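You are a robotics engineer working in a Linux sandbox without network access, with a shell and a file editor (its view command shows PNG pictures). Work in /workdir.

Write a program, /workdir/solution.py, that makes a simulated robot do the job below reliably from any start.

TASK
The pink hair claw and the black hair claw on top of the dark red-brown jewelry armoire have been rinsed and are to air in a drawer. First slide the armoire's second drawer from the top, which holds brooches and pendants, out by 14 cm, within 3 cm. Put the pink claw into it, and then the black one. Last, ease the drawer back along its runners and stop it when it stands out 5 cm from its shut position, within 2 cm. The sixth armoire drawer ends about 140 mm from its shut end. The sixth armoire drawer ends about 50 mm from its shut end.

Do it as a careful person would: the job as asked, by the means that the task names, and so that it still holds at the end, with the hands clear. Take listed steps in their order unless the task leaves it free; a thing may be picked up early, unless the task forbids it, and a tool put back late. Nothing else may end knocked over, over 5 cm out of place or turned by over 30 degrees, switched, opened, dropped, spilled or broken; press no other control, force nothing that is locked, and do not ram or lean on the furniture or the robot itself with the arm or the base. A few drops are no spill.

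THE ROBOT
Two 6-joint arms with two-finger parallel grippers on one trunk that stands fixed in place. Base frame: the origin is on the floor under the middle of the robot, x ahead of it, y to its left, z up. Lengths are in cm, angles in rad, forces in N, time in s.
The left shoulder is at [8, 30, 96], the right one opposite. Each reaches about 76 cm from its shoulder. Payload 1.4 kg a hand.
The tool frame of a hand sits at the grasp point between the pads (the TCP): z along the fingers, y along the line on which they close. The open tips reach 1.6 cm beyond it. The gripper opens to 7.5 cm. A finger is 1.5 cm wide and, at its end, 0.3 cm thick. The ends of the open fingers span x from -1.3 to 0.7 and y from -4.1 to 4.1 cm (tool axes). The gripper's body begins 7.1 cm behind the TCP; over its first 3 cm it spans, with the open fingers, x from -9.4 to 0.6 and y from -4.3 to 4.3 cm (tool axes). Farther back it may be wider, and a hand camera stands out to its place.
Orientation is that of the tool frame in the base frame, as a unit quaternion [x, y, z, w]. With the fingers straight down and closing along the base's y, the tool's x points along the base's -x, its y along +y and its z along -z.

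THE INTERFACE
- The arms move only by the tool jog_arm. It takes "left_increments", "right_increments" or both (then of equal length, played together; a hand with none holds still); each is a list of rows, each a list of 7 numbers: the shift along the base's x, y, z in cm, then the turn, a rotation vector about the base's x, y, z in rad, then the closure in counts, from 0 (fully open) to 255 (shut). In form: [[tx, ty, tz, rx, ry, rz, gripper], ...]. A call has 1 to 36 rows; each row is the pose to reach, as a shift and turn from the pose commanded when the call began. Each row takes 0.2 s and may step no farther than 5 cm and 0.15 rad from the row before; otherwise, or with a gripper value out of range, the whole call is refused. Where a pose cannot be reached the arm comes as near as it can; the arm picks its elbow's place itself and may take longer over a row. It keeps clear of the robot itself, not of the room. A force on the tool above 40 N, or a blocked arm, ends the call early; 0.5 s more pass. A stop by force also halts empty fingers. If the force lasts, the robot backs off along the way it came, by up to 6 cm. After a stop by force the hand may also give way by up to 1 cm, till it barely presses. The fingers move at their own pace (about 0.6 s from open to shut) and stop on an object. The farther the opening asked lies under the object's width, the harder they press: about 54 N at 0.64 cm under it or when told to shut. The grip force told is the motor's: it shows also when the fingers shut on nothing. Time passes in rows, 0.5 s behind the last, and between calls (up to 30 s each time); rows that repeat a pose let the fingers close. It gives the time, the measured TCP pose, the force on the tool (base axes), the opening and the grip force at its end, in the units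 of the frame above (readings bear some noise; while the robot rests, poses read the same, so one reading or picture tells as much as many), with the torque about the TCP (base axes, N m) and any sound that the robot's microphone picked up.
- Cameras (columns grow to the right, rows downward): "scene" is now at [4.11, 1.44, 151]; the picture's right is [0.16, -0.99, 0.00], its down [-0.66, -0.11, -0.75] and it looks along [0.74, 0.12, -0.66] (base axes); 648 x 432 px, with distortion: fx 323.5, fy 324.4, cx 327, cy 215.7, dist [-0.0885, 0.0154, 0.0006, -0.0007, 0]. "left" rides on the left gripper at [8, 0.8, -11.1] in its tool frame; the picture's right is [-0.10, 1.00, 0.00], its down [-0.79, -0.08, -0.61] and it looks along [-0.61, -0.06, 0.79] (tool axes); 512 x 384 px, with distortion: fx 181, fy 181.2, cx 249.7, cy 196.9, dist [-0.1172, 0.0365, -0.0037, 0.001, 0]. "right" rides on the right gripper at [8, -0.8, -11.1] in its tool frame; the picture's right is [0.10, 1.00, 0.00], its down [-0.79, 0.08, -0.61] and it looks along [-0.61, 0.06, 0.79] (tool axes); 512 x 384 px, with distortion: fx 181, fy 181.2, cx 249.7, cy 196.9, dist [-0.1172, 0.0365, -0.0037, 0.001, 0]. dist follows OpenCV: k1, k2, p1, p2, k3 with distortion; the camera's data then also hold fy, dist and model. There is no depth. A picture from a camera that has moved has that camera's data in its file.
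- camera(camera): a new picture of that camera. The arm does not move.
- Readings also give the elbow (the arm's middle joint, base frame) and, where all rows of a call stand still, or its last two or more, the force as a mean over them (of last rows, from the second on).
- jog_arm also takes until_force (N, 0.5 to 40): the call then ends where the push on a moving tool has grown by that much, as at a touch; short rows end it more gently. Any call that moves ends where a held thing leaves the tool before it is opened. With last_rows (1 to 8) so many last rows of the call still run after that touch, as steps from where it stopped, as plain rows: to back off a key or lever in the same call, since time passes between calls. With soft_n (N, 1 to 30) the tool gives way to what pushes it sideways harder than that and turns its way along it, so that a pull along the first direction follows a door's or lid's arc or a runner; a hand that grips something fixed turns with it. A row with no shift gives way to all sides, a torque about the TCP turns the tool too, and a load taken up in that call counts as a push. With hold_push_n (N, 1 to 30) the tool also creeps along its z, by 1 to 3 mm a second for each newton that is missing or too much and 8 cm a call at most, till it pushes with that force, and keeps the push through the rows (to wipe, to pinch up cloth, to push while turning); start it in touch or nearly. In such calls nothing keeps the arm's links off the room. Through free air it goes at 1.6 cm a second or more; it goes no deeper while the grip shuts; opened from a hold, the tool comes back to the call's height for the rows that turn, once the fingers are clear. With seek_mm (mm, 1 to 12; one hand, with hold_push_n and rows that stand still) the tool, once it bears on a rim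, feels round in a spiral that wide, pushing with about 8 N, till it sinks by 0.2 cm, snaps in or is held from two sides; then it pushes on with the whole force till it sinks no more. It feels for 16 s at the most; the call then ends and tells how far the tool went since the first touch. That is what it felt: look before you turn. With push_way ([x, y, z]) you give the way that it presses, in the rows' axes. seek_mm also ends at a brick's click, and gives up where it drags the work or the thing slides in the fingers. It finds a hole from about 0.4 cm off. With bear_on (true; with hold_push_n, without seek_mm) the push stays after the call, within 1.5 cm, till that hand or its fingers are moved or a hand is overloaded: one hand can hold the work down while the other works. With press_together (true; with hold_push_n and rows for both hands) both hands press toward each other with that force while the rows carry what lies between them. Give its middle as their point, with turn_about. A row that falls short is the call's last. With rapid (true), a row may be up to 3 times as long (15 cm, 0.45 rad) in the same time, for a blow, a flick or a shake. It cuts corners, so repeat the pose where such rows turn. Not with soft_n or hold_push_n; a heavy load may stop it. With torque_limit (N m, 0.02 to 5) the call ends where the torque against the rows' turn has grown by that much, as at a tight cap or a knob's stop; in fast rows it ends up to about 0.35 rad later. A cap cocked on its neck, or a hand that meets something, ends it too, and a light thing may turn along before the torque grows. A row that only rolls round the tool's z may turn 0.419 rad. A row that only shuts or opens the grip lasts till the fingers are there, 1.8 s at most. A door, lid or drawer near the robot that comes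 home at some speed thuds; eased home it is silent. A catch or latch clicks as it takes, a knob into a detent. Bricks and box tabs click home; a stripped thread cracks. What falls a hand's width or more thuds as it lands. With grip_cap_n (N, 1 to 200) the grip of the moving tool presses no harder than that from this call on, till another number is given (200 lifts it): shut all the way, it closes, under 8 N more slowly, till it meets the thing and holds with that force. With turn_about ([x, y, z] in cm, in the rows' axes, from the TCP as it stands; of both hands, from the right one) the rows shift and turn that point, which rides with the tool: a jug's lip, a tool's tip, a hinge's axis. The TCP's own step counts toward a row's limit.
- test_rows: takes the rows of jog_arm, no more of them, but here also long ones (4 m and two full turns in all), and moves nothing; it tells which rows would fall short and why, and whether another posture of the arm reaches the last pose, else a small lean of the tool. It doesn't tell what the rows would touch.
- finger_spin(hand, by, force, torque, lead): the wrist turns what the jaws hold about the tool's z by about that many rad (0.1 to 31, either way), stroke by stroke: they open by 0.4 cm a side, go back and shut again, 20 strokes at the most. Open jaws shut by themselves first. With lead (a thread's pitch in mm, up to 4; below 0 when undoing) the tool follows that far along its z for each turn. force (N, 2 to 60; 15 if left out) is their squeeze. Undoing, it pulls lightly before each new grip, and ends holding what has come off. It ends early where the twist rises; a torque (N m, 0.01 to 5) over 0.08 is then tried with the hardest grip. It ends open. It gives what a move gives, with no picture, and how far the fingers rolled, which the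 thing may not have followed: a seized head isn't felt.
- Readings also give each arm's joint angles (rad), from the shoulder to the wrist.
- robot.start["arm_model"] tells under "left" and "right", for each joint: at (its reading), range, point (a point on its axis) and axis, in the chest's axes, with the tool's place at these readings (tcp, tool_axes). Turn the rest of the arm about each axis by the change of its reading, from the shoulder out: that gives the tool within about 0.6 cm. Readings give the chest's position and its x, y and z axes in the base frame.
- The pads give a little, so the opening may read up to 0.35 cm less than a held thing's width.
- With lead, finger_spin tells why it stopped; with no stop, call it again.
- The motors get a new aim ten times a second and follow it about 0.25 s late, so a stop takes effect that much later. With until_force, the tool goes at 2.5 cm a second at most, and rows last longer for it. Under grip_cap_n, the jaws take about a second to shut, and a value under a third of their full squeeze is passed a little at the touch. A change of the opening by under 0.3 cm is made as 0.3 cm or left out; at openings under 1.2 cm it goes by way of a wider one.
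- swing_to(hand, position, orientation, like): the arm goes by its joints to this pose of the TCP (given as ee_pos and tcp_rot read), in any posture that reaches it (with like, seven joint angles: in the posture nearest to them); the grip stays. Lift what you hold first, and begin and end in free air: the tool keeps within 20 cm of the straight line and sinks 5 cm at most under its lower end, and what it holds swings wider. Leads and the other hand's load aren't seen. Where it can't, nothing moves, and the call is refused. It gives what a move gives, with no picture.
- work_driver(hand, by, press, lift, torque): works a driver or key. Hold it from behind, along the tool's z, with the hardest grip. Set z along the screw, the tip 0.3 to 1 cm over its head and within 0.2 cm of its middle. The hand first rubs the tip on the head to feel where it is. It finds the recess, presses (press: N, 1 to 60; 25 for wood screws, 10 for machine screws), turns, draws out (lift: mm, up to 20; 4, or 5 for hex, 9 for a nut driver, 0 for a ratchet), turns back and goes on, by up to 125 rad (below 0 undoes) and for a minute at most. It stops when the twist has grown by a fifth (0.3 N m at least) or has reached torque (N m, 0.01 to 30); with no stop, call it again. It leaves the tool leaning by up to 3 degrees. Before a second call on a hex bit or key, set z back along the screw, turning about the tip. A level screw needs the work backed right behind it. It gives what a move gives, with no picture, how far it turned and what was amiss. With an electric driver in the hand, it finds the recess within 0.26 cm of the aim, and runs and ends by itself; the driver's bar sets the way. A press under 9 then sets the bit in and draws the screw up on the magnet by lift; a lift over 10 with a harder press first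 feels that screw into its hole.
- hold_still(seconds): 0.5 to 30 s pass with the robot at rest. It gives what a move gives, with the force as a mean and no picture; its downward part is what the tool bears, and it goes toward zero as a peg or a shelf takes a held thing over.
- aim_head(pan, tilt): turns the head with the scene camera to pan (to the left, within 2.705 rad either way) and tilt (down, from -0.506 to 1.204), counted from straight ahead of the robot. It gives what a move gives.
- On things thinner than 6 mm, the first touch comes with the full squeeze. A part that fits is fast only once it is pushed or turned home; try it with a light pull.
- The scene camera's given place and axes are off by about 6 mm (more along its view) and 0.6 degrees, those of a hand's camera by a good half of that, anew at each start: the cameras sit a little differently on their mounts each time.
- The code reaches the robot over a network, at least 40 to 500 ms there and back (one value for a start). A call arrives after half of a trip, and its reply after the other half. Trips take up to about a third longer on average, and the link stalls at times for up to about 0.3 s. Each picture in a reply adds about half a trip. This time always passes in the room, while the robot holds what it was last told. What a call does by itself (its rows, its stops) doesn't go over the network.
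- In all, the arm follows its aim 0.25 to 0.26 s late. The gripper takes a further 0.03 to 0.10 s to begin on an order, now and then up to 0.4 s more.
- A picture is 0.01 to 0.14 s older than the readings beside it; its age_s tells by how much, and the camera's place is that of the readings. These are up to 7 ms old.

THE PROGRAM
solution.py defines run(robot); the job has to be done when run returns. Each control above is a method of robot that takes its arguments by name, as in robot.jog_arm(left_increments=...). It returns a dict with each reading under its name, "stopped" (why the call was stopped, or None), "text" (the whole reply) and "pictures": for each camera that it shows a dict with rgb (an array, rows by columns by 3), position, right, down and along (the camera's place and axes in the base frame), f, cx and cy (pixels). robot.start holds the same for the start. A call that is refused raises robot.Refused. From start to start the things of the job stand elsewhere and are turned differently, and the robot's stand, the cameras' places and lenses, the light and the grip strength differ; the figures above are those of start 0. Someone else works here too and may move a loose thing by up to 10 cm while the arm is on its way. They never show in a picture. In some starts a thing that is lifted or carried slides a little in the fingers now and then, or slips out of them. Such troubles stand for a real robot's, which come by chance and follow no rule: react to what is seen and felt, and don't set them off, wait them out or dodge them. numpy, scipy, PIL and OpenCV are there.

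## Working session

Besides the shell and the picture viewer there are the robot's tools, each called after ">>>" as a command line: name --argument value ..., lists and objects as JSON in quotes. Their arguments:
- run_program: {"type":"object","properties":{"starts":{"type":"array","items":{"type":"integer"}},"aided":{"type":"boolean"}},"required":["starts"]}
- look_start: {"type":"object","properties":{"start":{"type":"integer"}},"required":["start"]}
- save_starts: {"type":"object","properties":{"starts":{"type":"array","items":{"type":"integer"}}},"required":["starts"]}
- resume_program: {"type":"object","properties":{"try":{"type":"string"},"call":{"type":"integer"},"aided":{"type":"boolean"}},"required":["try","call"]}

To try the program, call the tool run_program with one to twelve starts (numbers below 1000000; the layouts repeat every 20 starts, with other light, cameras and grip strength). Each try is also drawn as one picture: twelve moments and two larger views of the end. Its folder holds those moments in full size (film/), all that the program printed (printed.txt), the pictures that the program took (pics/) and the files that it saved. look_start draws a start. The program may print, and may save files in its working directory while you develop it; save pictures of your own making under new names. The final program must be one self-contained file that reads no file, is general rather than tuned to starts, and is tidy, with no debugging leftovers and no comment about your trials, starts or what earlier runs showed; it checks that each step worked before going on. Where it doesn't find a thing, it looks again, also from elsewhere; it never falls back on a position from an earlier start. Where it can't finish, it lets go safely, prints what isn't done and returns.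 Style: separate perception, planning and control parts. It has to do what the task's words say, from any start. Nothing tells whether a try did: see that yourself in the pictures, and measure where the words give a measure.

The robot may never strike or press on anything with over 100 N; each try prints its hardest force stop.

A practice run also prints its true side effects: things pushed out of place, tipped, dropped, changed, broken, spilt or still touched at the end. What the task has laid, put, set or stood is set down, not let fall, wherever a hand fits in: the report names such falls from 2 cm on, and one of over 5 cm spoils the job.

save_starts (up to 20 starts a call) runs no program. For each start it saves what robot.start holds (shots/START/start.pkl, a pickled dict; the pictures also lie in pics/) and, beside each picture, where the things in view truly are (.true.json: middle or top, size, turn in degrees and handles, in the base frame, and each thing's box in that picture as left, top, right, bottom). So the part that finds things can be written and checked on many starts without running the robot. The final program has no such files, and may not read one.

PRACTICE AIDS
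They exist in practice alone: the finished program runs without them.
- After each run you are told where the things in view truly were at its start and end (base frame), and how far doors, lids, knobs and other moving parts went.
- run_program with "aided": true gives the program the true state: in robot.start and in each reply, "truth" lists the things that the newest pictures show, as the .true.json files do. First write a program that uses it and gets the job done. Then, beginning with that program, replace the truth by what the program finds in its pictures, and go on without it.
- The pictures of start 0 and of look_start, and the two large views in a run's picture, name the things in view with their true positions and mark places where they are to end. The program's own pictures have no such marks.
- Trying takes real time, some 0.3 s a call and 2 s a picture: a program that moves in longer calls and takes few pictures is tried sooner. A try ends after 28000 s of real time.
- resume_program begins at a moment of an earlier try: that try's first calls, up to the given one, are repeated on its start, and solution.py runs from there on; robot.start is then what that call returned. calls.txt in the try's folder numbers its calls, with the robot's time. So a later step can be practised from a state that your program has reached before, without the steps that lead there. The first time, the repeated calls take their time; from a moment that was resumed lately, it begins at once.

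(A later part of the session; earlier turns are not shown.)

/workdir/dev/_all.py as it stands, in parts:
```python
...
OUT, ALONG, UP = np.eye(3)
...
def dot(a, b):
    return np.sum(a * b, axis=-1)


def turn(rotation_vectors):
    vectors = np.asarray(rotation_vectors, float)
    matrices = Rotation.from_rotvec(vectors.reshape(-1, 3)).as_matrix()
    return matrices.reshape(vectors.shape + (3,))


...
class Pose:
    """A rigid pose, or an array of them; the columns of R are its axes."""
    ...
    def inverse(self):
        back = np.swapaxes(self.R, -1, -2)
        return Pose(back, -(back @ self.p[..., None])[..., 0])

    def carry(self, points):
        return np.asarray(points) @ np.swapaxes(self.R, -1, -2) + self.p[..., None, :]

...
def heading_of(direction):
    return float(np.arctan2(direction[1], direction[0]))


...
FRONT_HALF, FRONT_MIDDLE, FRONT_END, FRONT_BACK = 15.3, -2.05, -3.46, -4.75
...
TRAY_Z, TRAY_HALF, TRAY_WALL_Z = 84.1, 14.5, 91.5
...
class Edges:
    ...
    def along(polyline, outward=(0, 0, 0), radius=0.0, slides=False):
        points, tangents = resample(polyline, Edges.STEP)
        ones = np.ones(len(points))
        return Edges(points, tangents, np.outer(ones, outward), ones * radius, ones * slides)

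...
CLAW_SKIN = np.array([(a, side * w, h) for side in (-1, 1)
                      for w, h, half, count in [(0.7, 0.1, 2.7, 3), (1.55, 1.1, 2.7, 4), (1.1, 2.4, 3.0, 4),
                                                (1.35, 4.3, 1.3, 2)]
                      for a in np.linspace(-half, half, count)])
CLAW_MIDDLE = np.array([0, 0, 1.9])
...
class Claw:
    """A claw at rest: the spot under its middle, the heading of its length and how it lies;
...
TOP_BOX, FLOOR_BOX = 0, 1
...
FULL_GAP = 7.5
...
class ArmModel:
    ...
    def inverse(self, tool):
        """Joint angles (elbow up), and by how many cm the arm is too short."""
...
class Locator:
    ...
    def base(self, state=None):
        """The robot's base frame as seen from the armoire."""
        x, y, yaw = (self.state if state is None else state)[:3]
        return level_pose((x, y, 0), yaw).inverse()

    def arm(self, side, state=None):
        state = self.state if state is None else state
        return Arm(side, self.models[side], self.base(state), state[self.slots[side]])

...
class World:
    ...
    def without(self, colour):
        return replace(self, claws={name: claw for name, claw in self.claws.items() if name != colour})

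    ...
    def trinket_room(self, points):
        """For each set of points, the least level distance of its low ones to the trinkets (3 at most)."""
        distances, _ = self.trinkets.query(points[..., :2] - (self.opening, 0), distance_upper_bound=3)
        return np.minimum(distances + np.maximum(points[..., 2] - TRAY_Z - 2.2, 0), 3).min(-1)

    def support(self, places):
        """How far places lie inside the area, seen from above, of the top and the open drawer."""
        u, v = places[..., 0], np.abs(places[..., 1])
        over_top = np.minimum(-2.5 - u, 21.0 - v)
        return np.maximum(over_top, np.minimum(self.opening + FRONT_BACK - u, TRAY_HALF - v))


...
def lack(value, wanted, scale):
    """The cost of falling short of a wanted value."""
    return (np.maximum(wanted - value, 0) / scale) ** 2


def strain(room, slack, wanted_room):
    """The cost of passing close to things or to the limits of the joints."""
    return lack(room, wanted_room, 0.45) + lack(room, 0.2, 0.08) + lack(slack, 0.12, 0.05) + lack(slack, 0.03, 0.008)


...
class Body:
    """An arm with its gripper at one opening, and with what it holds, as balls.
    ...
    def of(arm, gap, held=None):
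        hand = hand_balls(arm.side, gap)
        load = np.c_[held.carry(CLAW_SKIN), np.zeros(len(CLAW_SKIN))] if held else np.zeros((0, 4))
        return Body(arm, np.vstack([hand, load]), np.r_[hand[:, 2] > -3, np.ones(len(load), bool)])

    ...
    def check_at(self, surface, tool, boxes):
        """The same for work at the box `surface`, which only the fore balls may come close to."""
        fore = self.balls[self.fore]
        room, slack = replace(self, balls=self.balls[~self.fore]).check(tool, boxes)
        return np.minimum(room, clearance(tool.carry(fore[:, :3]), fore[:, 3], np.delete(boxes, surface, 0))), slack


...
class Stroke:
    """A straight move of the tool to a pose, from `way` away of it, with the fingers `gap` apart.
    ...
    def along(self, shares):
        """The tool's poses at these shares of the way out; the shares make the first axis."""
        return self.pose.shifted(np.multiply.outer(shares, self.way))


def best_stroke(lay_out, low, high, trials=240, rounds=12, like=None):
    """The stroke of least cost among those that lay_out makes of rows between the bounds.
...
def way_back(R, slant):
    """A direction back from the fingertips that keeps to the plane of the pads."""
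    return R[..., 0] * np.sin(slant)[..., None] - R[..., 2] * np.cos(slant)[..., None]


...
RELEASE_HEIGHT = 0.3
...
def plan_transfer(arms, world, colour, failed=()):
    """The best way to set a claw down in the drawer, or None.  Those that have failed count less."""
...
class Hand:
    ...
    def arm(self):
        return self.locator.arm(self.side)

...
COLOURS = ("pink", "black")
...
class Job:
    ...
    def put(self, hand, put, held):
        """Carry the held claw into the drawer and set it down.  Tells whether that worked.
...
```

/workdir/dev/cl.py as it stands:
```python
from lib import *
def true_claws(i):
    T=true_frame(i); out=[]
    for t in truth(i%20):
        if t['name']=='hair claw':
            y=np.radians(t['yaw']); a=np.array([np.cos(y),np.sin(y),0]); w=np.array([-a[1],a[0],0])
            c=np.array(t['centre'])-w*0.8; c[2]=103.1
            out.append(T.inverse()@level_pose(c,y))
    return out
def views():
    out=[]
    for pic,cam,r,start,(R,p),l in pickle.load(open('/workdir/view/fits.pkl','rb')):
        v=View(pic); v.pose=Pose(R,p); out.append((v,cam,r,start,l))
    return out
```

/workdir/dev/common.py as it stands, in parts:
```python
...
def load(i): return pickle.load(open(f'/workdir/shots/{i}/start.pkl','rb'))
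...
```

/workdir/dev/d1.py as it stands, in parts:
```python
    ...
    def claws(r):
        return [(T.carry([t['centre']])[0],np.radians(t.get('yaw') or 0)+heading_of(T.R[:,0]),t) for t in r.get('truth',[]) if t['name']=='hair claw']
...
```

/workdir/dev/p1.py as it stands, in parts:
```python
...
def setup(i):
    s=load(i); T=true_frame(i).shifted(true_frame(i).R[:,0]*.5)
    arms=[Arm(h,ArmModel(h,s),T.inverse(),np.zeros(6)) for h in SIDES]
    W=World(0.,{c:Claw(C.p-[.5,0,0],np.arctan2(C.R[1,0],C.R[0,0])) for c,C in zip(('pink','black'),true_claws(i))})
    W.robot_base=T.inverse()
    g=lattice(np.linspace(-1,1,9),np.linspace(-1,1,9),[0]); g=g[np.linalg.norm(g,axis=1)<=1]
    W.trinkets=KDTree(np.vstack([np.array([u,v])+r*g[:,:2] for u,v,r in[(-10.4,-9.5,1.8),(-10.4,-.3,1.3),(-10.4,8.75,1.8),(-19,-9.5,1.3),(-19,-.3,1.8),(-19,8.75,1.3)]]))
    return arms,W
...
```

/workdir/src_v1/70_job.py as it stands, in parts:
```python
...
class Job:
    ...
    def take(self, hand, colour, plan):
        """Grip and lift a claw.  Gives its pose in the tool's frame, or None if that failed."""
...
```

View /workdir/view/ends.png

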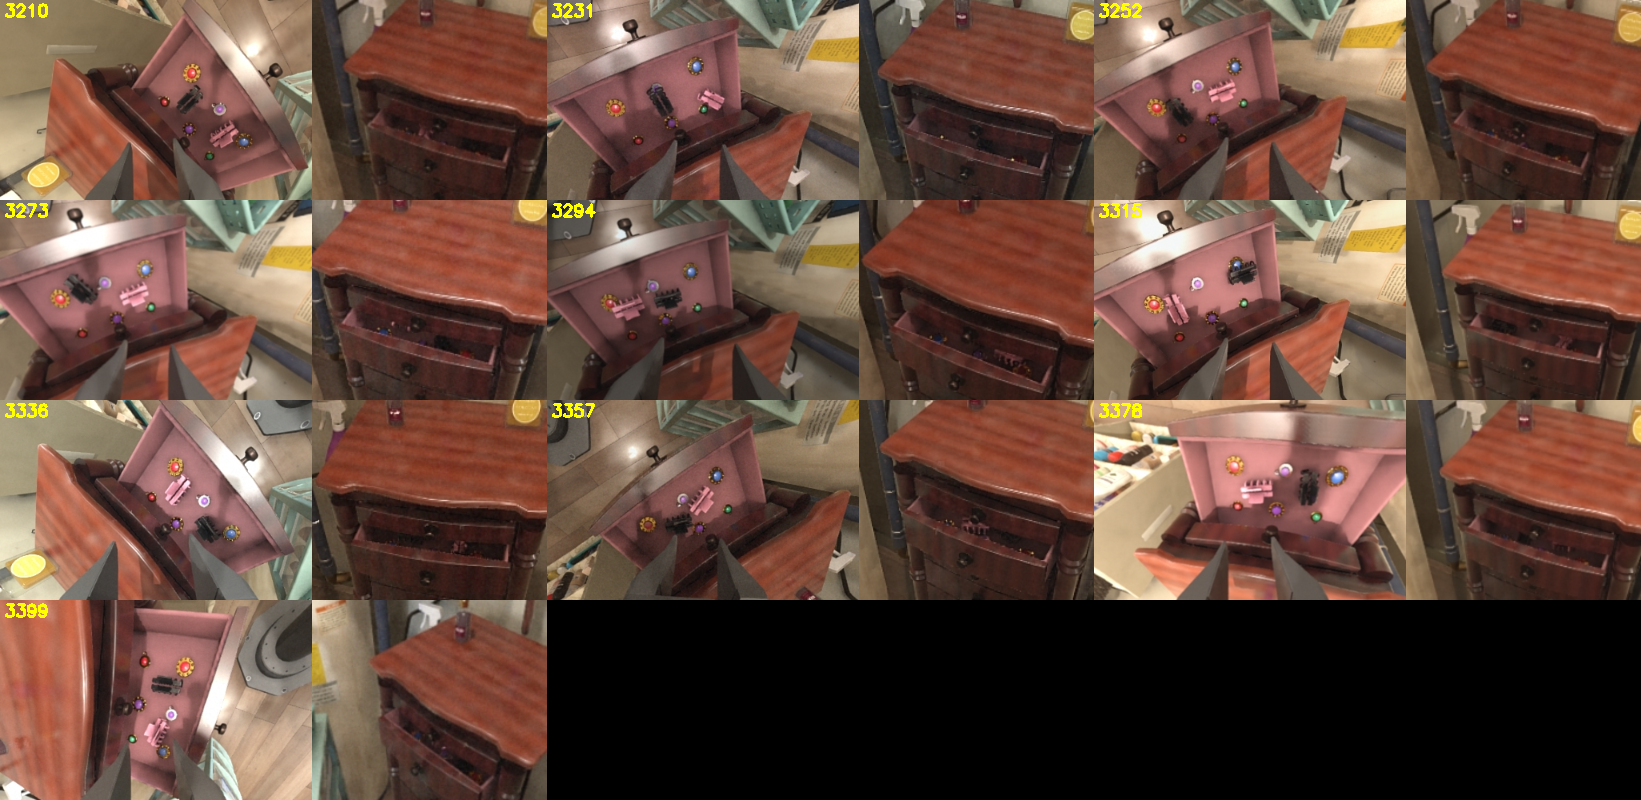

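View /workdir/view/tmp.png

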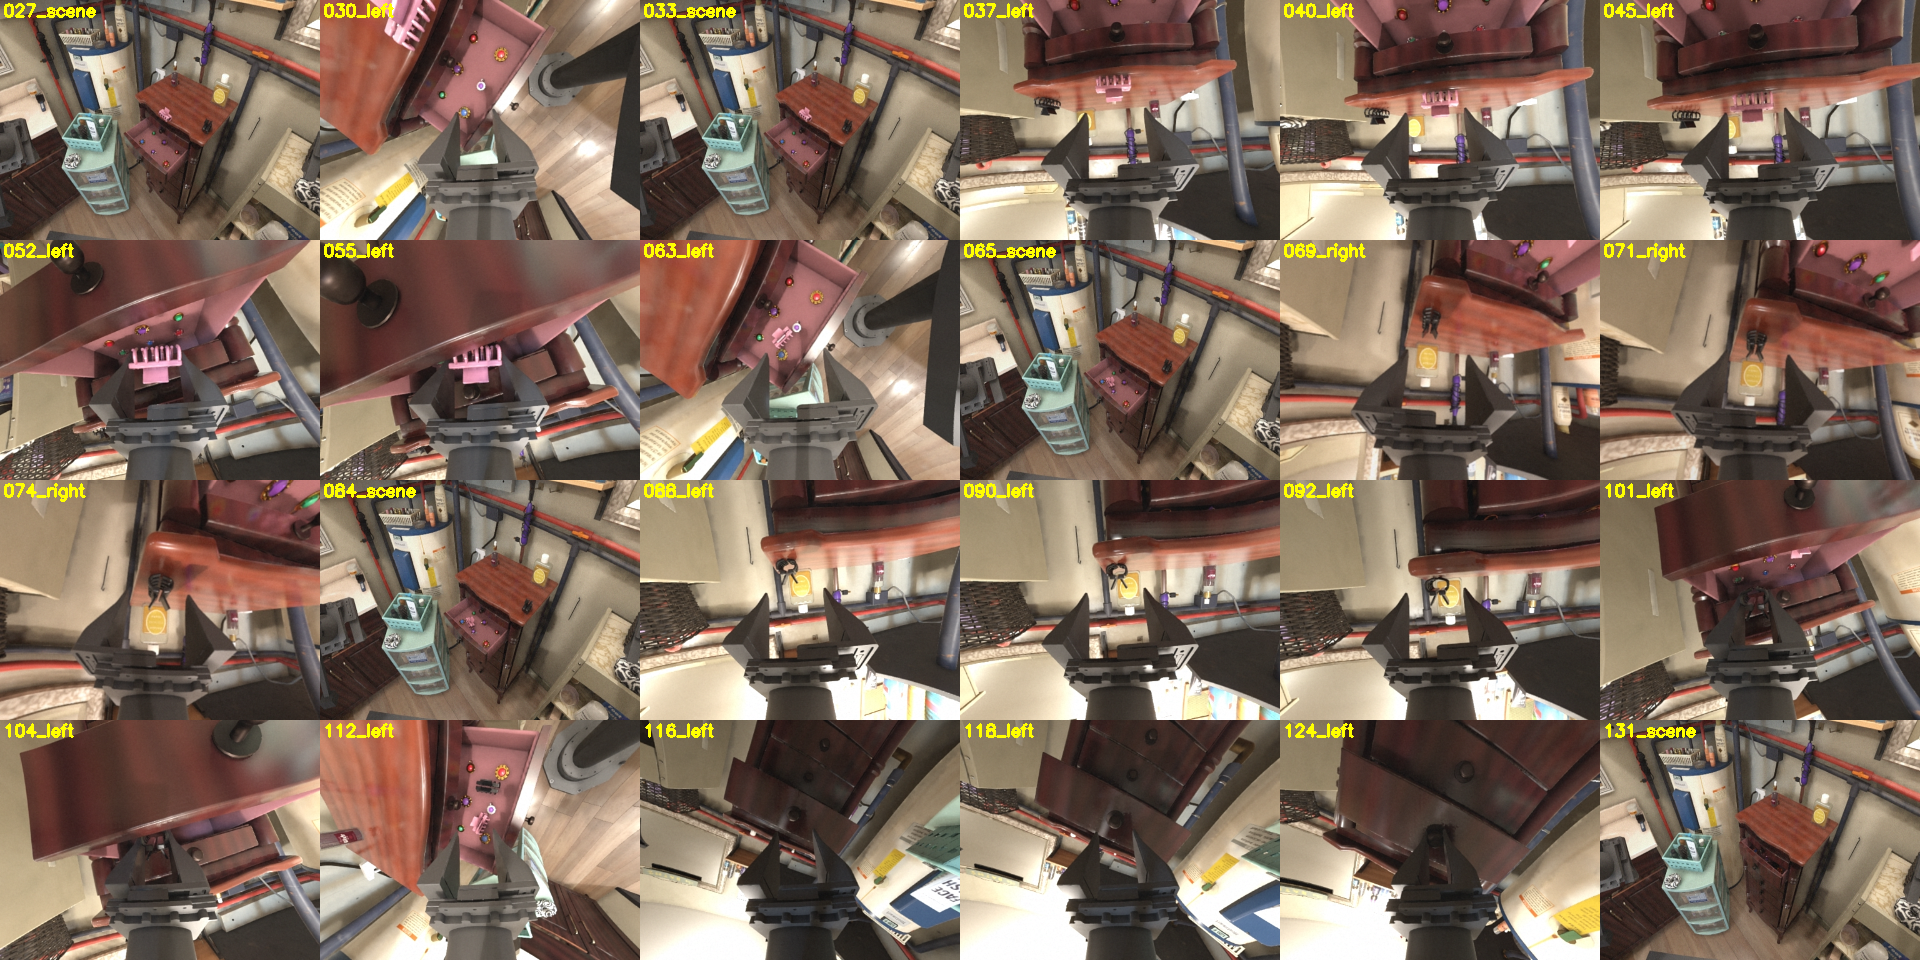

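```bash
cd /workdir && cp solution.py view/solution_40of40.py && cat dev/p4.py && cat build.py && nproc && grep -n "plan_set_down\|trinket" src/*.py
```

```text
from p1 import *
rng=np.random.default_rng(3)
for i in eval(sys.argv[1]):
    arms,W=setup(i); W.opening=15.4; o=[]
    sd=np.array([0.015,0.02,0.025,0.03,0.03,0.03])
    arms=[replace(a,offsets=rng.normal(0,sd)) for a in arms]
    for col in COLOURS:
        T=plan_transfer(arms,W,col)
        if not T: o.append('NONE'); break
        held=T.take.pose.inverse()@W.claws[col].pose
        C=T.put.pose@held
        o.append(f"{GN[T.grip.width]:2} {T.take.arm.side[0]} c{T.take.cost:4.1f} put c{T.put.cost:4.1f} r{T.put.room:.1f} tr{W.trinket_room(C.carry(CLAW_SKIN)*[1,1,0]):.1f} tilt{np.degrees(np.arccos(C.R[2,2])):3.0f} at{C.p[:2].round(0)} |")
        W.claws[col]=Claw(np.r_[C.carry([CLAW_MIDDLE])[0][:2],TRAY_Z],heading_of(C.R[:,0]))
    print(f'{i:2}',*o,flush=True)
import glob,sys
src='\n\n\n'.join(open(f).read().strip('\n') for f in sorted(glob.glob('/workdir/src/[0-9]*.py')))+'\n'
if 'final' in sys.argv:
    src=''.join(l for l in src.splitlines(True) if not l.rstrip().endswith('# dev'))
else: src+=open('/workdir/dev/devtools.py').read()+''.join(a+'\n' for a in sys.argv[1:] if '=' in a)
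compile(src,'s','exec'); open('/workdir/solution.py','w').write(src); print(len(src.splitlines()),'lines')
2
src/44_claws.py:115:    """Finds claws and trinkets against the pink velvet of the open drawer."""
src/44_claws.py:137:    def trinkets(self):
src/50_planning.py:7:    """What is known of the things' places, in the armoire's frame.  The trinkets are points
src/50_planning.py:11:    trinkets: KDTree = field(default_factory=lambda: KDTree(np.zeros((0, 2))))
src/50_planning.py:30:    def trinket_room(self, points):
src/50_planning.py:31:        """For each set of points, the least level distance of its low ones to the trinkets (3 at most)."""
src/50_planning.py:32:        distances, _ = self.trinkets.query(points[..., :2] - (self.opening, 0), distance_upper_bound=3)
src/50_planning.py:248:                + lack(world.trinket_room(pose.carry(tips)), 1.0, 0.4) + grip.cost)
src/50_planning.py:261:def plan_set_down(arm, world, held, width, carried, like=None):
src/50_planning.py:283:        footing = world.trinket_room(pose.carry(skin) * [1, 1, 0])
src/50_planning.py:286:                + lack(world.trinket_room(pose.carry(low_parts)), 1.2, 0.45) + first * lack(np.abs(v), 4.5, 2.5)
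src/50_planning.py:320:            put = plan_set_down(take.arm, world.without(colour), held, grip.width, take.pose.R)
src/70_job.py:88:    def survey_trinkets(self):
src/70_job.py:91:            self.world.trinkets = KDTree(TrayFinder(view, self.world.opening).trinkets() - (self.world.opening, 0))
src/70_job.py:233:            put = plan_set_down(hand.arm, self.world, held, max(hand.gap, plan.grip.width), hand.pose.R, plan.put)
src/70_job.py:331:        self.survey_trinkets()
```

```bash
cd /workdir && ls src && cat src/70*.py
```

```text
00_head.py
10_geometry.py
20_things.py
30_robot.py
40_vision.py
44_claws.py
46_locator.py
50_planning.py
60_control.py
70_job.py


# ------------------------------------------------------------------- the job

WORKING_OPENING, AIRING_OPENING = 15.4, 5.0
COLOURS = ("pink", "black")
CLAW_SQUEEZE, KNOB_SQUEEZE = 20, 200
ATTEMPTS = 8


class Job:
    """The steps of the job; each looks, plans, moves and checks the outcome."""

    def __init__(self, robot):
        self.robot = robot
        self.locator = Locator(robot.start)
        self.hands = {side: Hand(robot, side, self.locator) for side in SIDES}
        self.world = World()
        self.wood = None
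        self.stowed = []

    @property
    def arms(self):
        return [hand.arm for hand in self.hands.values()]

    # Looking

    def scene_view(self, picture=None):
        picture = picture or self.robot.camera(camera="scene")["pictures"]["scene"]
        tools = {side: read_tool(hand.readings, side) for side, hand in self.hands.items()}
        return self.locator.scene_view(picture, tools)

    def face_armoire(self, aside=0.0):
        eye = self.robot.start["pictures"]["scene"]["position"]
        sight = self.locator.base().inverse().carry([(-3, 0, 97)])[0] - eye
        self.robot.aim_head(pan=heading_of(sight) + aside, tilt=float(np.arcsin(-unit(sight)[2])))

    def find_armoire(self):
        found = self.locator.discover(self.scene_view(self.robot.start["pictures"]["scene"]))
        for pan in (0.0, 0.5, -0.5, 1.0, -1.0):
            if not found:
                self.robot.aim_head(pan=pan, tilt=0.75)
                found = self.locator.discover(self.scene_view())
        if not found:
            raise Trouble("the armoire is not in sight")
        self.world.robot_base = self.locator.base()
        self.face_armoire()

    def look_from_head(self, doubt=0.3):
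        """Park the arms, and measure the drawer's opening in a view from the head."""
        self.park()
        for aside in (0.2, -0.2, 0.0):
            view = self.scene_view()
            opening = self.locator.fit_scene_view(view, self.world.opening, doubt)
            if opening is not None:
                self.world.opening = opening
                return view
            self.face_armoire(aside)
        raise Trouble("the armoire is lost from sight")

    def look_from_hand(self, hand, doubt=None, held=None):
        """Correct the hand's place by its camera; given a doubt, measure the drawer's opening too."""
        picture = self.robot.camera(camera=hand.side)["pictures"][hand.side]
        view = self.locator.hand_view(picture, hand.side, hand.gap, held)
        opening = self.locator.fit_hand_view(view, hand.side, self.world.opening, doubt or 0.2)
        if doubt and opening is not None:
            self.world.opening = opening
        return view

    def views_from(self, plan_viewpoint):
        """Views from each hand in turn that can get to its viewpoint, the handiest first."""
        plans = {hand: plan_viewpoint(hand.arm, self.locator.mounts[side], self.world)
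                 for side, hand in self.hands.items()}
        for hand in sorted(plans, key=lambda hand: plans[hand].cost + 0.2 * hand.miss(plans[hand].pose)):
            note("look", describe(plans[hand]))  # dev
            if plans[hand].feasible:
                self.travel_to(hand, plans[hand].pose)
                yield self.look_from_hand(hand)

    def note_claws(self, finder, colours):
        self.world.claws.update({colour: claw for colour in colours if (claw := finder.find(colour))})

    def survey_top(self, view):
        finder = TopFinder(view, self.wood)
        self.wood = finder.wood
        self.note_claws(finder, [colour for colour in COLOURS if colour not in self.stowed])

    def survey_trinkets(self):
        for view in self.views_from(plan_tray_look):
            keep("tray", view, None, opening=self.world.opening)  # dev
            self.world.trinkets = KDTree(TrayFinder(view, self.world.opening).trinkets() - (self.world.opening, 0))
            return

    def find_in_tray(self, colour):
        """Look into the drawer for a claw that the world lacks.  Tells whether it is there."""
        for view in self.views_from(plan_tray_look):
            keep("tray", view, None, opening=self.world.opening)  # dev
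            self.note_claws(TrayFinder(view, self.world.opening), [*self.stowed, colour])
            if colour in self.world.claws:
                return True
        return False

    def search(self, colour):
        """Look for a claw on the top from the head, then in the drawer and on the top from the hands."""
        self.world = self.world.without(colour)
        self.survey_top(self.look_from_head())
        if colour in self.world.claws or self.find_in_tray(colour):
            return
        for view in self.views_from(plan_top_look):
            self.survey_top(view)
            if colour in self.world.claws:
                return
        raise Trouble(f"the {colour} claw is not to be seen")

    # Moving

    def travel(self, hand, end, held=None):
        """Move an arm to the joint angles `end`.  The move ends early if what it holds slips out."""
        for _ in range(4):
            body = Body.of(hand.arm, hand.gap, held)
            path, room = plan_route(body, hand.joints, end, self.world, held is not None)
            note("route", hand.side, "room", room, body.room(path[[0, -1]], self.world.boxes()))  # dev
            if room > -0.7:
                if hand.follow(path, 1.4 if held else 3.5) or (held and not hand.holds):
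                    return
                if np.abs(hand.joints - end).max() < 0.08:
                    return
            elif body.room(hand.joints, self.world.boxes()) < 2:
                self.back_off(hand, held)
        raise Trouble("there is no free way for the arm")

    def back_off(self, hand, held=None):
        hand.go_by(plan_escape(Body.of(hand.arm, hand.gap, held), hand.pose, self.world), 1.0, until_force=20)

    def travel_to(self, hand, goal, held=None):
        """Move a hand to a pose, with the other arm parked out of its way."""
        for other in self.hands.values():
            if other is not hand:
                self.park([other])
        self.travel(hand, hand.arm.inverse(goal)[0], held)

    def park(self, hands=None):
        for hand in hands or self.hands.values():
            if np.abs(hand.joints - PARKED).max() > 0.15:
                self.travel(hand, PARKED)

    # The drawer

    def slide_drawer(self, goal):
        """Bring the drawer to an opening, and check from the head that it stays there."""
        self.world.claws = {colour: claw for colour, claw in self.world.claws.items() if not claw.in_tray}
        for _ in range(4):
            plan = min((plan_knob_grip(arm, self.world, goal) for arm in self.arms), key=lambda plan: plan.cost)
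            note("knob", describe(plan))  # dev
            if not plan.feasible:
                raise Trouble("the knob is out of reach")
            hand = self.hands[plan.arm.side]
            self.slide_by_knob(hand, plan, goal)
            self.look_from_head(doubt=1.0)
            if abs(self.world.opening - goal) < 0.9:
                return
        raise Trouble("the drawer doesn't come to rest where it should")

    def slide_by_knob(self, hand, plan, goal):
        """Take the knob, slide the drawer, let go and back off."""
        planned_at = self.world.opening
        hand.open_to(plan.gap)
        self.travel_to(hand, plan.along(1.0))
        self.look_from_hand(hand, doubt=0.3)
        hand.go_straight(plan.along(0.5), 1.5)
        self.look_from_hand(hand, doubt=0.3)
        plan.pose = plan.pose.shifted((self.world.opening - planned_at) * OUT)
        for share in (0.3, 0.0):
            hand.feel_to(plan.along(share))
        hand.shut(KNOB_SQUEEZE)
        self.draw(hand, goal)
        hand.open_to(plan.gap)
        hand.go_by(KNOB_RETREAT * plan.way, 1.0)

    def draw(self, hand, goal):
        """Slide the drawer while the hand holds its knob, and then take the strain off the arm."""
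        stretch = 0.0
        for _ in range(4):
            rest = goal - self.world.opening
            if abs(rest) < 0.3 or abs(hand.gap - KNOB_WIDTH) > 0.5:
                break
            before = hand.pose.p[0]
            smooth = hand.go_by(rest * OUT, 0.8)
            gone = hand.pose.p[0] - before
            stretch = stretch + rest - gone if smooth else 0.0
            self.world.opening += gone
            if abs(rest) > 3:
                self.look_from_hand(hand, doubt=0.5)
        hand.go_by(-0.8 * np.clip(stretch, -3, 3) * OUT, 0.8)

    # The claws

    def stow(self, colour):
        """Set a claw down in the drawer.  One that has fallen into it is taken up and set down anew."""
        self.search(colour)
        failed, sure = [], False
        for _ in range(ATTEMPTS):
            plan = plan_transfer(self.arms, self.world, colour, failed)
            if not plan:
                break
            hand, spot = self.hands[plan.take.arm.side], self.world.claws[colour].spot
            if self.approach(hand, plan) or sure:
                if self.move_claw(hand, plan) and self.find_in_tray(colour):
                    self.stowed.append(colour)
                    return
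                failed.append(plan)
            self.search(colour)
            sure = np.linalg.norm(self.world.claws[colour].spot - spot) < 1.5
            failed = failed if sure else []
        if not self.world.claws[colour].in_tray:
            raise Trouble(f"the {colour} claw can't be picked up")
        print(f"The {colour} claw lies in the drawer, but it fell there and could not be set down anew.")
        self.stowed.append(colour)

    def move_claw(self, hand, plan):
        """With the hand over a claw: plan the stroke to it anew, take it and set it down.
        Tells whether that worked."""
        plan.take = plan_claw_grip(hand.arm, self.world, plan.colour, plan.grip, plan.take)
        note("take", describe(plan.take))  # dev
        if not plan.take.feasible:
            return False
        self.travel_to(hand, plan.take.along(1.0))
        if self.close_in(hand, plan):
            hand.shut(CLAW_SQUEEZE)
        claw = self.world.claws.pop(plan.colour)
        if hand.holds and hand.gap > plan.grip.width - 1.7:
            held = squared_up(hand.pose.inverse() @ claw.pose, plan.grip)
            put = plan_set_down(hand.arm, self.world, held, max(hand.gap, plan.grip.width), hand.pose.R, plan.put)
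            note("put", describe(put))  # dev
            if put.feasible and self.lift(hand):
                return self.put(hand, put, held)
        if hand.holds:
            hand.feel_to(plan.take.pose)
        self.release(hand, plan.take)
        return False

    def spot_claw(self, hand, colour, reach):
        """Correct a claw's place by the hand's camera.  Tells False if the view says that it has gone."""
        view, claw = self.look_from_hand(hand), self.world.claws[colour]
        finder = TrayFinder(view, self.world.opening) if claw.in_tray else TopFinder(view, self.wood)
        seen = finder.refine(colour, claw, reach)
        note("refined", seen.spot - claw.spot, np.degrees(seen.yaw - claw.yaw), seen.match, seen.shown)  # dev
        keep("claw", view, None, claw=seen, colour=colour)  # dev
        if seen.shown < 0.45:
            return True
        if seen.match < 0.12 or np.linalg.norm(seen.spot - claw.spot) > 1.8 or abs(seen.yaw - claw.yaw) > 0.45:
            return False
        self.world.claws[colour] = seen
        return True

    def approach(self, hand, plan):
        """Bring the hand over a claw and look at it from there.  Tells False if it seems to have gone."""
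        height = self.world.claws[plan.colour].spot[2]
        hand.open_to(plan.take.gap)
        self.travel_to(hand, plan.take.along(1.0).shifted(2 * UP))
        in_place = self.spot_claw(hand, plan.colour, 3.0)
        claw = self.world.claws[plan.colour]
        self.world.claws[plan.colour] = replace(claw, spot=np.r_[claw.spot[:2], height])
        return in_place

    def close_in(self, hand, plan):
        """Bring the open fingers round a claw; the stroke follows what is seen.  Tells whether they got there."""
        take = plan.take
        for share in (0.45, 0.0):
            spot = self.world.claws[plan.colour].spot
            self.spot_claw(hand, plan.colour, 1.0)
            take.pose = take.pose.shifted(self.world.claws[plan.colour].spot - spot)
            hand.feel_to(take.along(share))
            if hand.miss(take.along(share)) > 1.0:
                return False
        self.look_from_hand(hand)  # dev
        return True

    @staticmethod
    def lift(hand):
        """Lift a claw a little.  Tells whether it still sits in the fingers as it did."""
        gap = hand.gap
        return hand.go_by(LIFT * UP, 0.8) and hand.holds and hand.gap > gap - 0.9

    def put(self, hand, put, held):
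        """Carry the held claw into the drawer and set it down.  Tells whether that worked.
        A claw that has slid down in the fingers, which narrows their gap, meets the floor sooner."""
        gap = hand.gap
        for _ in range(3):
            self.travel_to(hand, put.along(1.0), held)
            inject(hand)  # dev
            if not hand.holds:
                hand.open_to(put.gap)
                return False
            for share in (0.5, 0.0):
                if hand.holds:
                    self.look_from_hand(hand, held=held)
                    hand.feel_to(put.along(share))
            kept, leeway = hand.holds, 2.0 if hand.gap > gap - 0.9 else 4.0
            if not kept or hand.pose.p[2] < put.pose.p[2] + leeway:
                self.release(hand, put)
                return kept
            hand.go_straight(put.along(1.0), 1.0)
        raise Trouble("something blocks the way into the drawer")

    @staticmethod
    def release(hand, stroke):
        """Open the fingers and draw the hand back along a stroke."""
        hand.open_to(stroke.gap)
        out = unit(stroke.way)
        hand.go_by(out * max(0.0, dot(stroke.along(1.0).p - hand.pose.p, out)), 1.0)

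    # The whole

    def let_go(self):
        """Lower a claw that is still held until it rests, open the fingers and draw the arms back."""
        for hand in self.hands.values():
            if hand.holds:
                u, _, z = hand.pose.p
                if u < self.world.opening + FRONT_BACK:
                    floor = TOP_Z if u < FRONT_MIDDLE else TRAY_Z
                    hand.go_by(min(0.0, floor + 2.2 - z) * UP, 0.6, until_force=14)
                hand.open_to(min(FULL_GAP, max(hand.gap, CLAW_WIDTH) + 1.5))
                self.back_off(hand)
        if self.world.robot_base:
            self.park()

    def open_drawer(self):
        self.survey_top(self.look_from_head())
        self.slide_drawer(WORKING_OPENING)
        self.survey_trinkets()

    def steps(self):
        return [("find the armoire", self.find_armoire),
                ("slide the drawer out", self.open_drawer),
                *((f"put the {colour} claw into the drawer", partial(self.stow, colour)) for colour in COLOURS),
                ("ease the drawer back", partial(self.slide_drawer, AIRING_OPENING))]

    def carry_out(self, step):
        """Do a step.  After trouble, begin it once more with empty hands and parked arms."""
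        try:
            step()
        except (Trouble, self.robot.Refused):
            note("RETRY", traceback.format_exc()[-200:])  # dev
            self.let_go()
            step()


def squared_up(held, grip):
    """A claw's pose in the tool's frame once the pads have squared it up and centred it."""
    axis = held.R[:, grip.axis]
    R = turn(np.cross(axis, ALONG) * np.sign(axis[1])) @ held.R
    middle = held.carry(grip.contacts).mean(0) * [1, 0, 1]
    return Pose(R, middle - R @ grip.contacts.mean(0))


def run(robot):
    robot = Recorder(robot)  # dev
    job = Job(robot)
    steps = job.steps()
    try:
        while steps:
            job.carry_out(steps[0][1])
            steps.pop(0)
    except (Trouble, robot.Refused) as trouble:
        print(f"Stopped, as {trouble}. Not done: {'; '.join(name for name, _ in steps)}.")
        with suppress(Trouble, robot.Refused):
            job.let_go()
    finally:  # dev
        robot.save()  # dev
```

```bash
cd /workdir/dev && cat p1.py | head -40 && cat > p5.py <<'E'
from p1 import *
import time,pickle
def psd(arm, world, held, width, carried, pen, regions, trials, rounds, lean):
    gap = min(FULL_GAP, width + 1.4)
    body, boxes = Body.of(arm, gap, held), world.boxes()
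    middle, skin = held.carry([CLAW_MIDDLE])[0], held.carry(CLAW_SKIN)
    low_parts = np.vstack([skin, body.balls[body.balls[:, 2] > 1, :3]])
    heading = heading_of(-arm.base.p) - heading_of(carried[:, 1]) + np.pi / 2
    first = not any(claw.in_tray for claw in world.claws.values())
    def lay_out(rows):
        yaw, lean_u, lean_v, u, v, slant = rows.T
        R = turn(np.c_[lean_u, lean_v, 0 * u]) @ turn(np.outer(heading + yaw, UP)) @ carried
        lowest = (low_parts @ R[:, 2].T).min(0)
        pose = Pose(R, np.c_[u, v, TRAY_Z + RELEASE_HEIGHT - lowest] - R @ middle * [1, 1, 0])
        way = way_back(R, slant)
        way *= 9.0 / np.maximum(way[:, 2:], 0.6)
        stroke = Stroke(arm, pose, way, gap)
        room, slack = np.min(body.check_at(FLOOR_BOX, stroke.along([0, 0.25, 0.5, 0.75, 1]), boxes), 1)
        centre = pose.p + R @ middle
        roll = dot(np.c_[lean_u, lean_v], (R @ held.R[:, 0])[:, :2])
        footing = world.trinket_room(pose.carry(skin) * [1, 1, 0])
        cost = (strain(room, slack, 1.6) + (lean_u ** 2 + lean_v ** 2) / 0.3 ** 2 + (slant / 1.5) ** 2
                + lack(TRAY_Z + 2.6, centre[:, 2], 0.35) + lack(way[:, 2], 9, 1.0) + (lack(footing, *pen) if pen else 0)
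                + lack(world.trinket_room(pose.carry(low_parts)), 1.2, 0.45) + first * lack(np.abs(v), 4.5, 2.5)
                + lack(world.support(centre + way), 3.5, 1.2) + lack(0.2, np.abs(roll), 0.12))
        return replace(stroke, cost=cost, room=room, slack=slack)
    front, side = world.opening + FRONT_BACK - 1.5, TRAY_HALF - 2.5
    e=np.linspace(-side,side,regions+1)
    strokes = [best_stroke(lay_out, (-np.pi, -lean, -lean, -4, low, -1.0), (np.pi, lean, lean, front, high, 0.6), trials, rounds) for low, high in zip(e,e[1:])]
    return min(strokes, key=lambda stroke: stroke.cost)
V={'old':(None,2,220,16,1),'new':((0.7,0.13),2,220,16,1),'mild':((0.7,0.2),2,220,16,1),'mild4':((0.7,0.2),4,200,18,1),'mild4l':((0.7,0.2),4,160,30,1),'big':((0.7,0.2),8,300,30,1)}
rng=np.random.default_rng(3); out={}
for i in eval(sys.argv[1]):
    arms,W0=setup(i); W0.opening=15.4
    sd=np.array([0.015,0.02,0.025,0.03,0.03,0.03])
    arms=[replace(a,offsets=rng.normal(0,sd)) for a in arms]
    Ts={}; W=replace(W0,claws=dict(W0.claws))
    for col in COLOURS:
        Ts[col]=T=plan_transfer(arms,W,col)
        if not T: break
        C=T.put.pose@T.take.pose.inverse()@W.claws[col].pose
        W.claws[col]=Claw(np.r_[C.carry([CLAW_MIDDLE])[0][:2],TRAY_Z],heading_of(C.R[:,0]))
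    if not T: continue
    for name,a in V.items():
        W=replace(W0,claws=dict(W0.claws)); o=[]
        for col in COLOURS:
            T=Ts[col]; held=T.take.pose.inverse()@W.claws[col].pose
            t=time.process_time(); put=psd(T.take.arm,W.without(col),held,T.grip.width,T.take.pose.R,*a); t=time.process_time()-t
            C=put.pose@held
            o.append((put.cost,put.room,float(W.trinket_room(C.carry(CLAW_SKIN)*[1,1,0])),np.degrees(np.arccos(C.R[2,2])),t))
            W.claws[col]=Claw(np.r_[C.carry([CLAW_MIDDLE])[0][:2],TRAY_Z],heading_of(C.R[:,0]))
        out[i,name]=np.array(o)
pickle.dump(out,open(sys.argv[2],'wb'))
E
export OMP_NUM_THREADS=1 OPENBLAS_NUM_THREADS=1
(python3 p5.py "range(0,10)" /tmp/a.pkl > /tmp/a.log 2>&1 &  python3 p5.py "range(10,20)" /tmp/b.pkl > /tmp/b.log 2>&1; wait); tail -3 /tmp/a.log /tmp/b.log
```

```text
from cl import *
np.set_printoptions(suppress=True,linewidth=200,legacy='1.25')
def ang(R):
    z=R[:,2]; return f"p{np.degrees(np.arccos(-z[2])):.0f} az{np.degrees(np.arctan2(z[1],z[0])):.0f} y{np.degrees(np.arcsin(R[2,1])):.0f}"
def show(s): return f"{s.arm.side[0]} c{s.cost:.1f} r{s.room:.1f} s{s.slack:.2f} {ang(s.pose.R)}"
def setup(i):
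    s=load(i); T=true_frame(i).shifted(true_frame(i).R[:,0]*.5)
    arms=[Arm(h,ArmModel(h,s),T.inverse(),np.zeros(6)) for h in SIDES]
    W=World(0.,{c:Claw(C.p-[.5,0,0],np.arctan2(C.R[1,0],C.R[0,0])) for c,C in zip(('pink','black'),true_claws(i))})
    W.robot_base=T.inverse()
    g=lattice(np.linspace(-1,1,9),np.linspace(-1,1,9),[0]); g=g[np.linalg.norm(g,axis=1)<=1]
    W.trinkets=KDTree(np.vstack([np.array([u,v])+r*g[:,:2] for u,v,r in[(-10.4,-9.5,1.8),(-10.4,-.3,1.3),(-10.4,8.75,1.8),(-19,-9.5,1.3),(-19,-.3,1.8),(-19,8.75,1.3)]]))
    return arms,W
def mount(i,h):
    s=load(i); return read_tool(s,h).inverse()@View(s['pictures'][h]).read_pose
GN={6.0:'L',3.1:'W',2.6:'wL',2.7:'wW',4.3:'H'}
if __name__=='__main__':
  for i in eval(sys.argv[1]):
    arms,W=setup(i); o=[]
    for a,b in((0.,15.4),(15.4,5.)):
        W.opening=a; k=min((plan_knob_grip(arm,W,b) for arm in arms),key=lambda p:p.cost); o.append(show(k))
        body=Body.of(k.arm,KNOB_GAP); q,r=plan_route(body,PARKED,k.arm.inverse(k.along(1.))[0],W); o.append(f'route{r:.1f}/{body.room(PARKED,W.boxes()):.1f} |')
    print(i,*o)tail: option used in invalid context -- 3
```

```bash
cd /workdir/dev && cat /tmp/a.log /tmp/b.log | tail -n 5; python3 - <<'E'
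import pickle,numpy as np
np.set_printoptions(suppress=True,precision=1,linewidth=220)
o={**pickle.load(open('/tmp/a.pkl','rb')),**pickle.load(open('/tmp/b.pkl','rb'))}
names=list(dict.fromkeys(k[1] for k in o))
for n in names:
    a=np.vstack([v for k,v in o.items() if k[1]==n])
    print(f"{n:7} n{len(a)} cost {a[:,0].mean():.2f} room mean {a[:,1].mean():.2f} lowest {np.sort(a[:,1])[:5]} footing<0.3: {(a[:,2]<0.3).sum()} <0.6: {(a[:,2]<0.6).sum()} tilt mean {a[:,3].mean():.1f} top {np.sort(a[:,3])[-4:]} t {a[:,4].mean():.1f}")
E
```

```text
old     n40 cost 4.30 room mean 1.08 lowest [0.4 0.4 0.6 0.6 0.9] footing<0.3: 10 <0.6: 14 tilt mean 18.0 top [24.6 26.3 29.8 31.1] t 1.4
new     n40 cost 4.77 room mean 0.99 lowest [0.4 0.4 0.5 0.5 0.7] footing<0.3: 0 <0.6: 0 tilt mean 18.9 top [29.1 30.5 31.5 32. ] t 1.4
mild    n40 cost 4.93 room mean 0.99 lowest [0.4 0.5 0.5 0.6 0.7] footing<0.3: 0 <0.6: 3 tilt mean 19.0 top [29.5 30.1 30.5 30.7] t 1.4
mild4   n40 cost 4.55 room mean 0.99 lowest [0.4 0.4 0.5 0.6 0.7] footing<0.3: 0 <0.6: 0 tilt mean 18.9 top [25.9 26.8 27.5 31.5] t 2.8
mild4l  n40 cost 5.24 room mean 0.97 lowest [0.4 0.5 0.6 0.6 0.8] footing<0.3: 0 <0.6: 3 tilt mean 19.7 top [29.9 30.5 31.  31.3] t 3.6
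big     n40 cost 4.06 room mean 1.03 lowest [0.4 0.6 0.8 0.8 0.8] footing<0.3: 0 <0.6: 1 tilt mean 18.0 top [26.4 27.6 27.8 31.4] t 13.6
```

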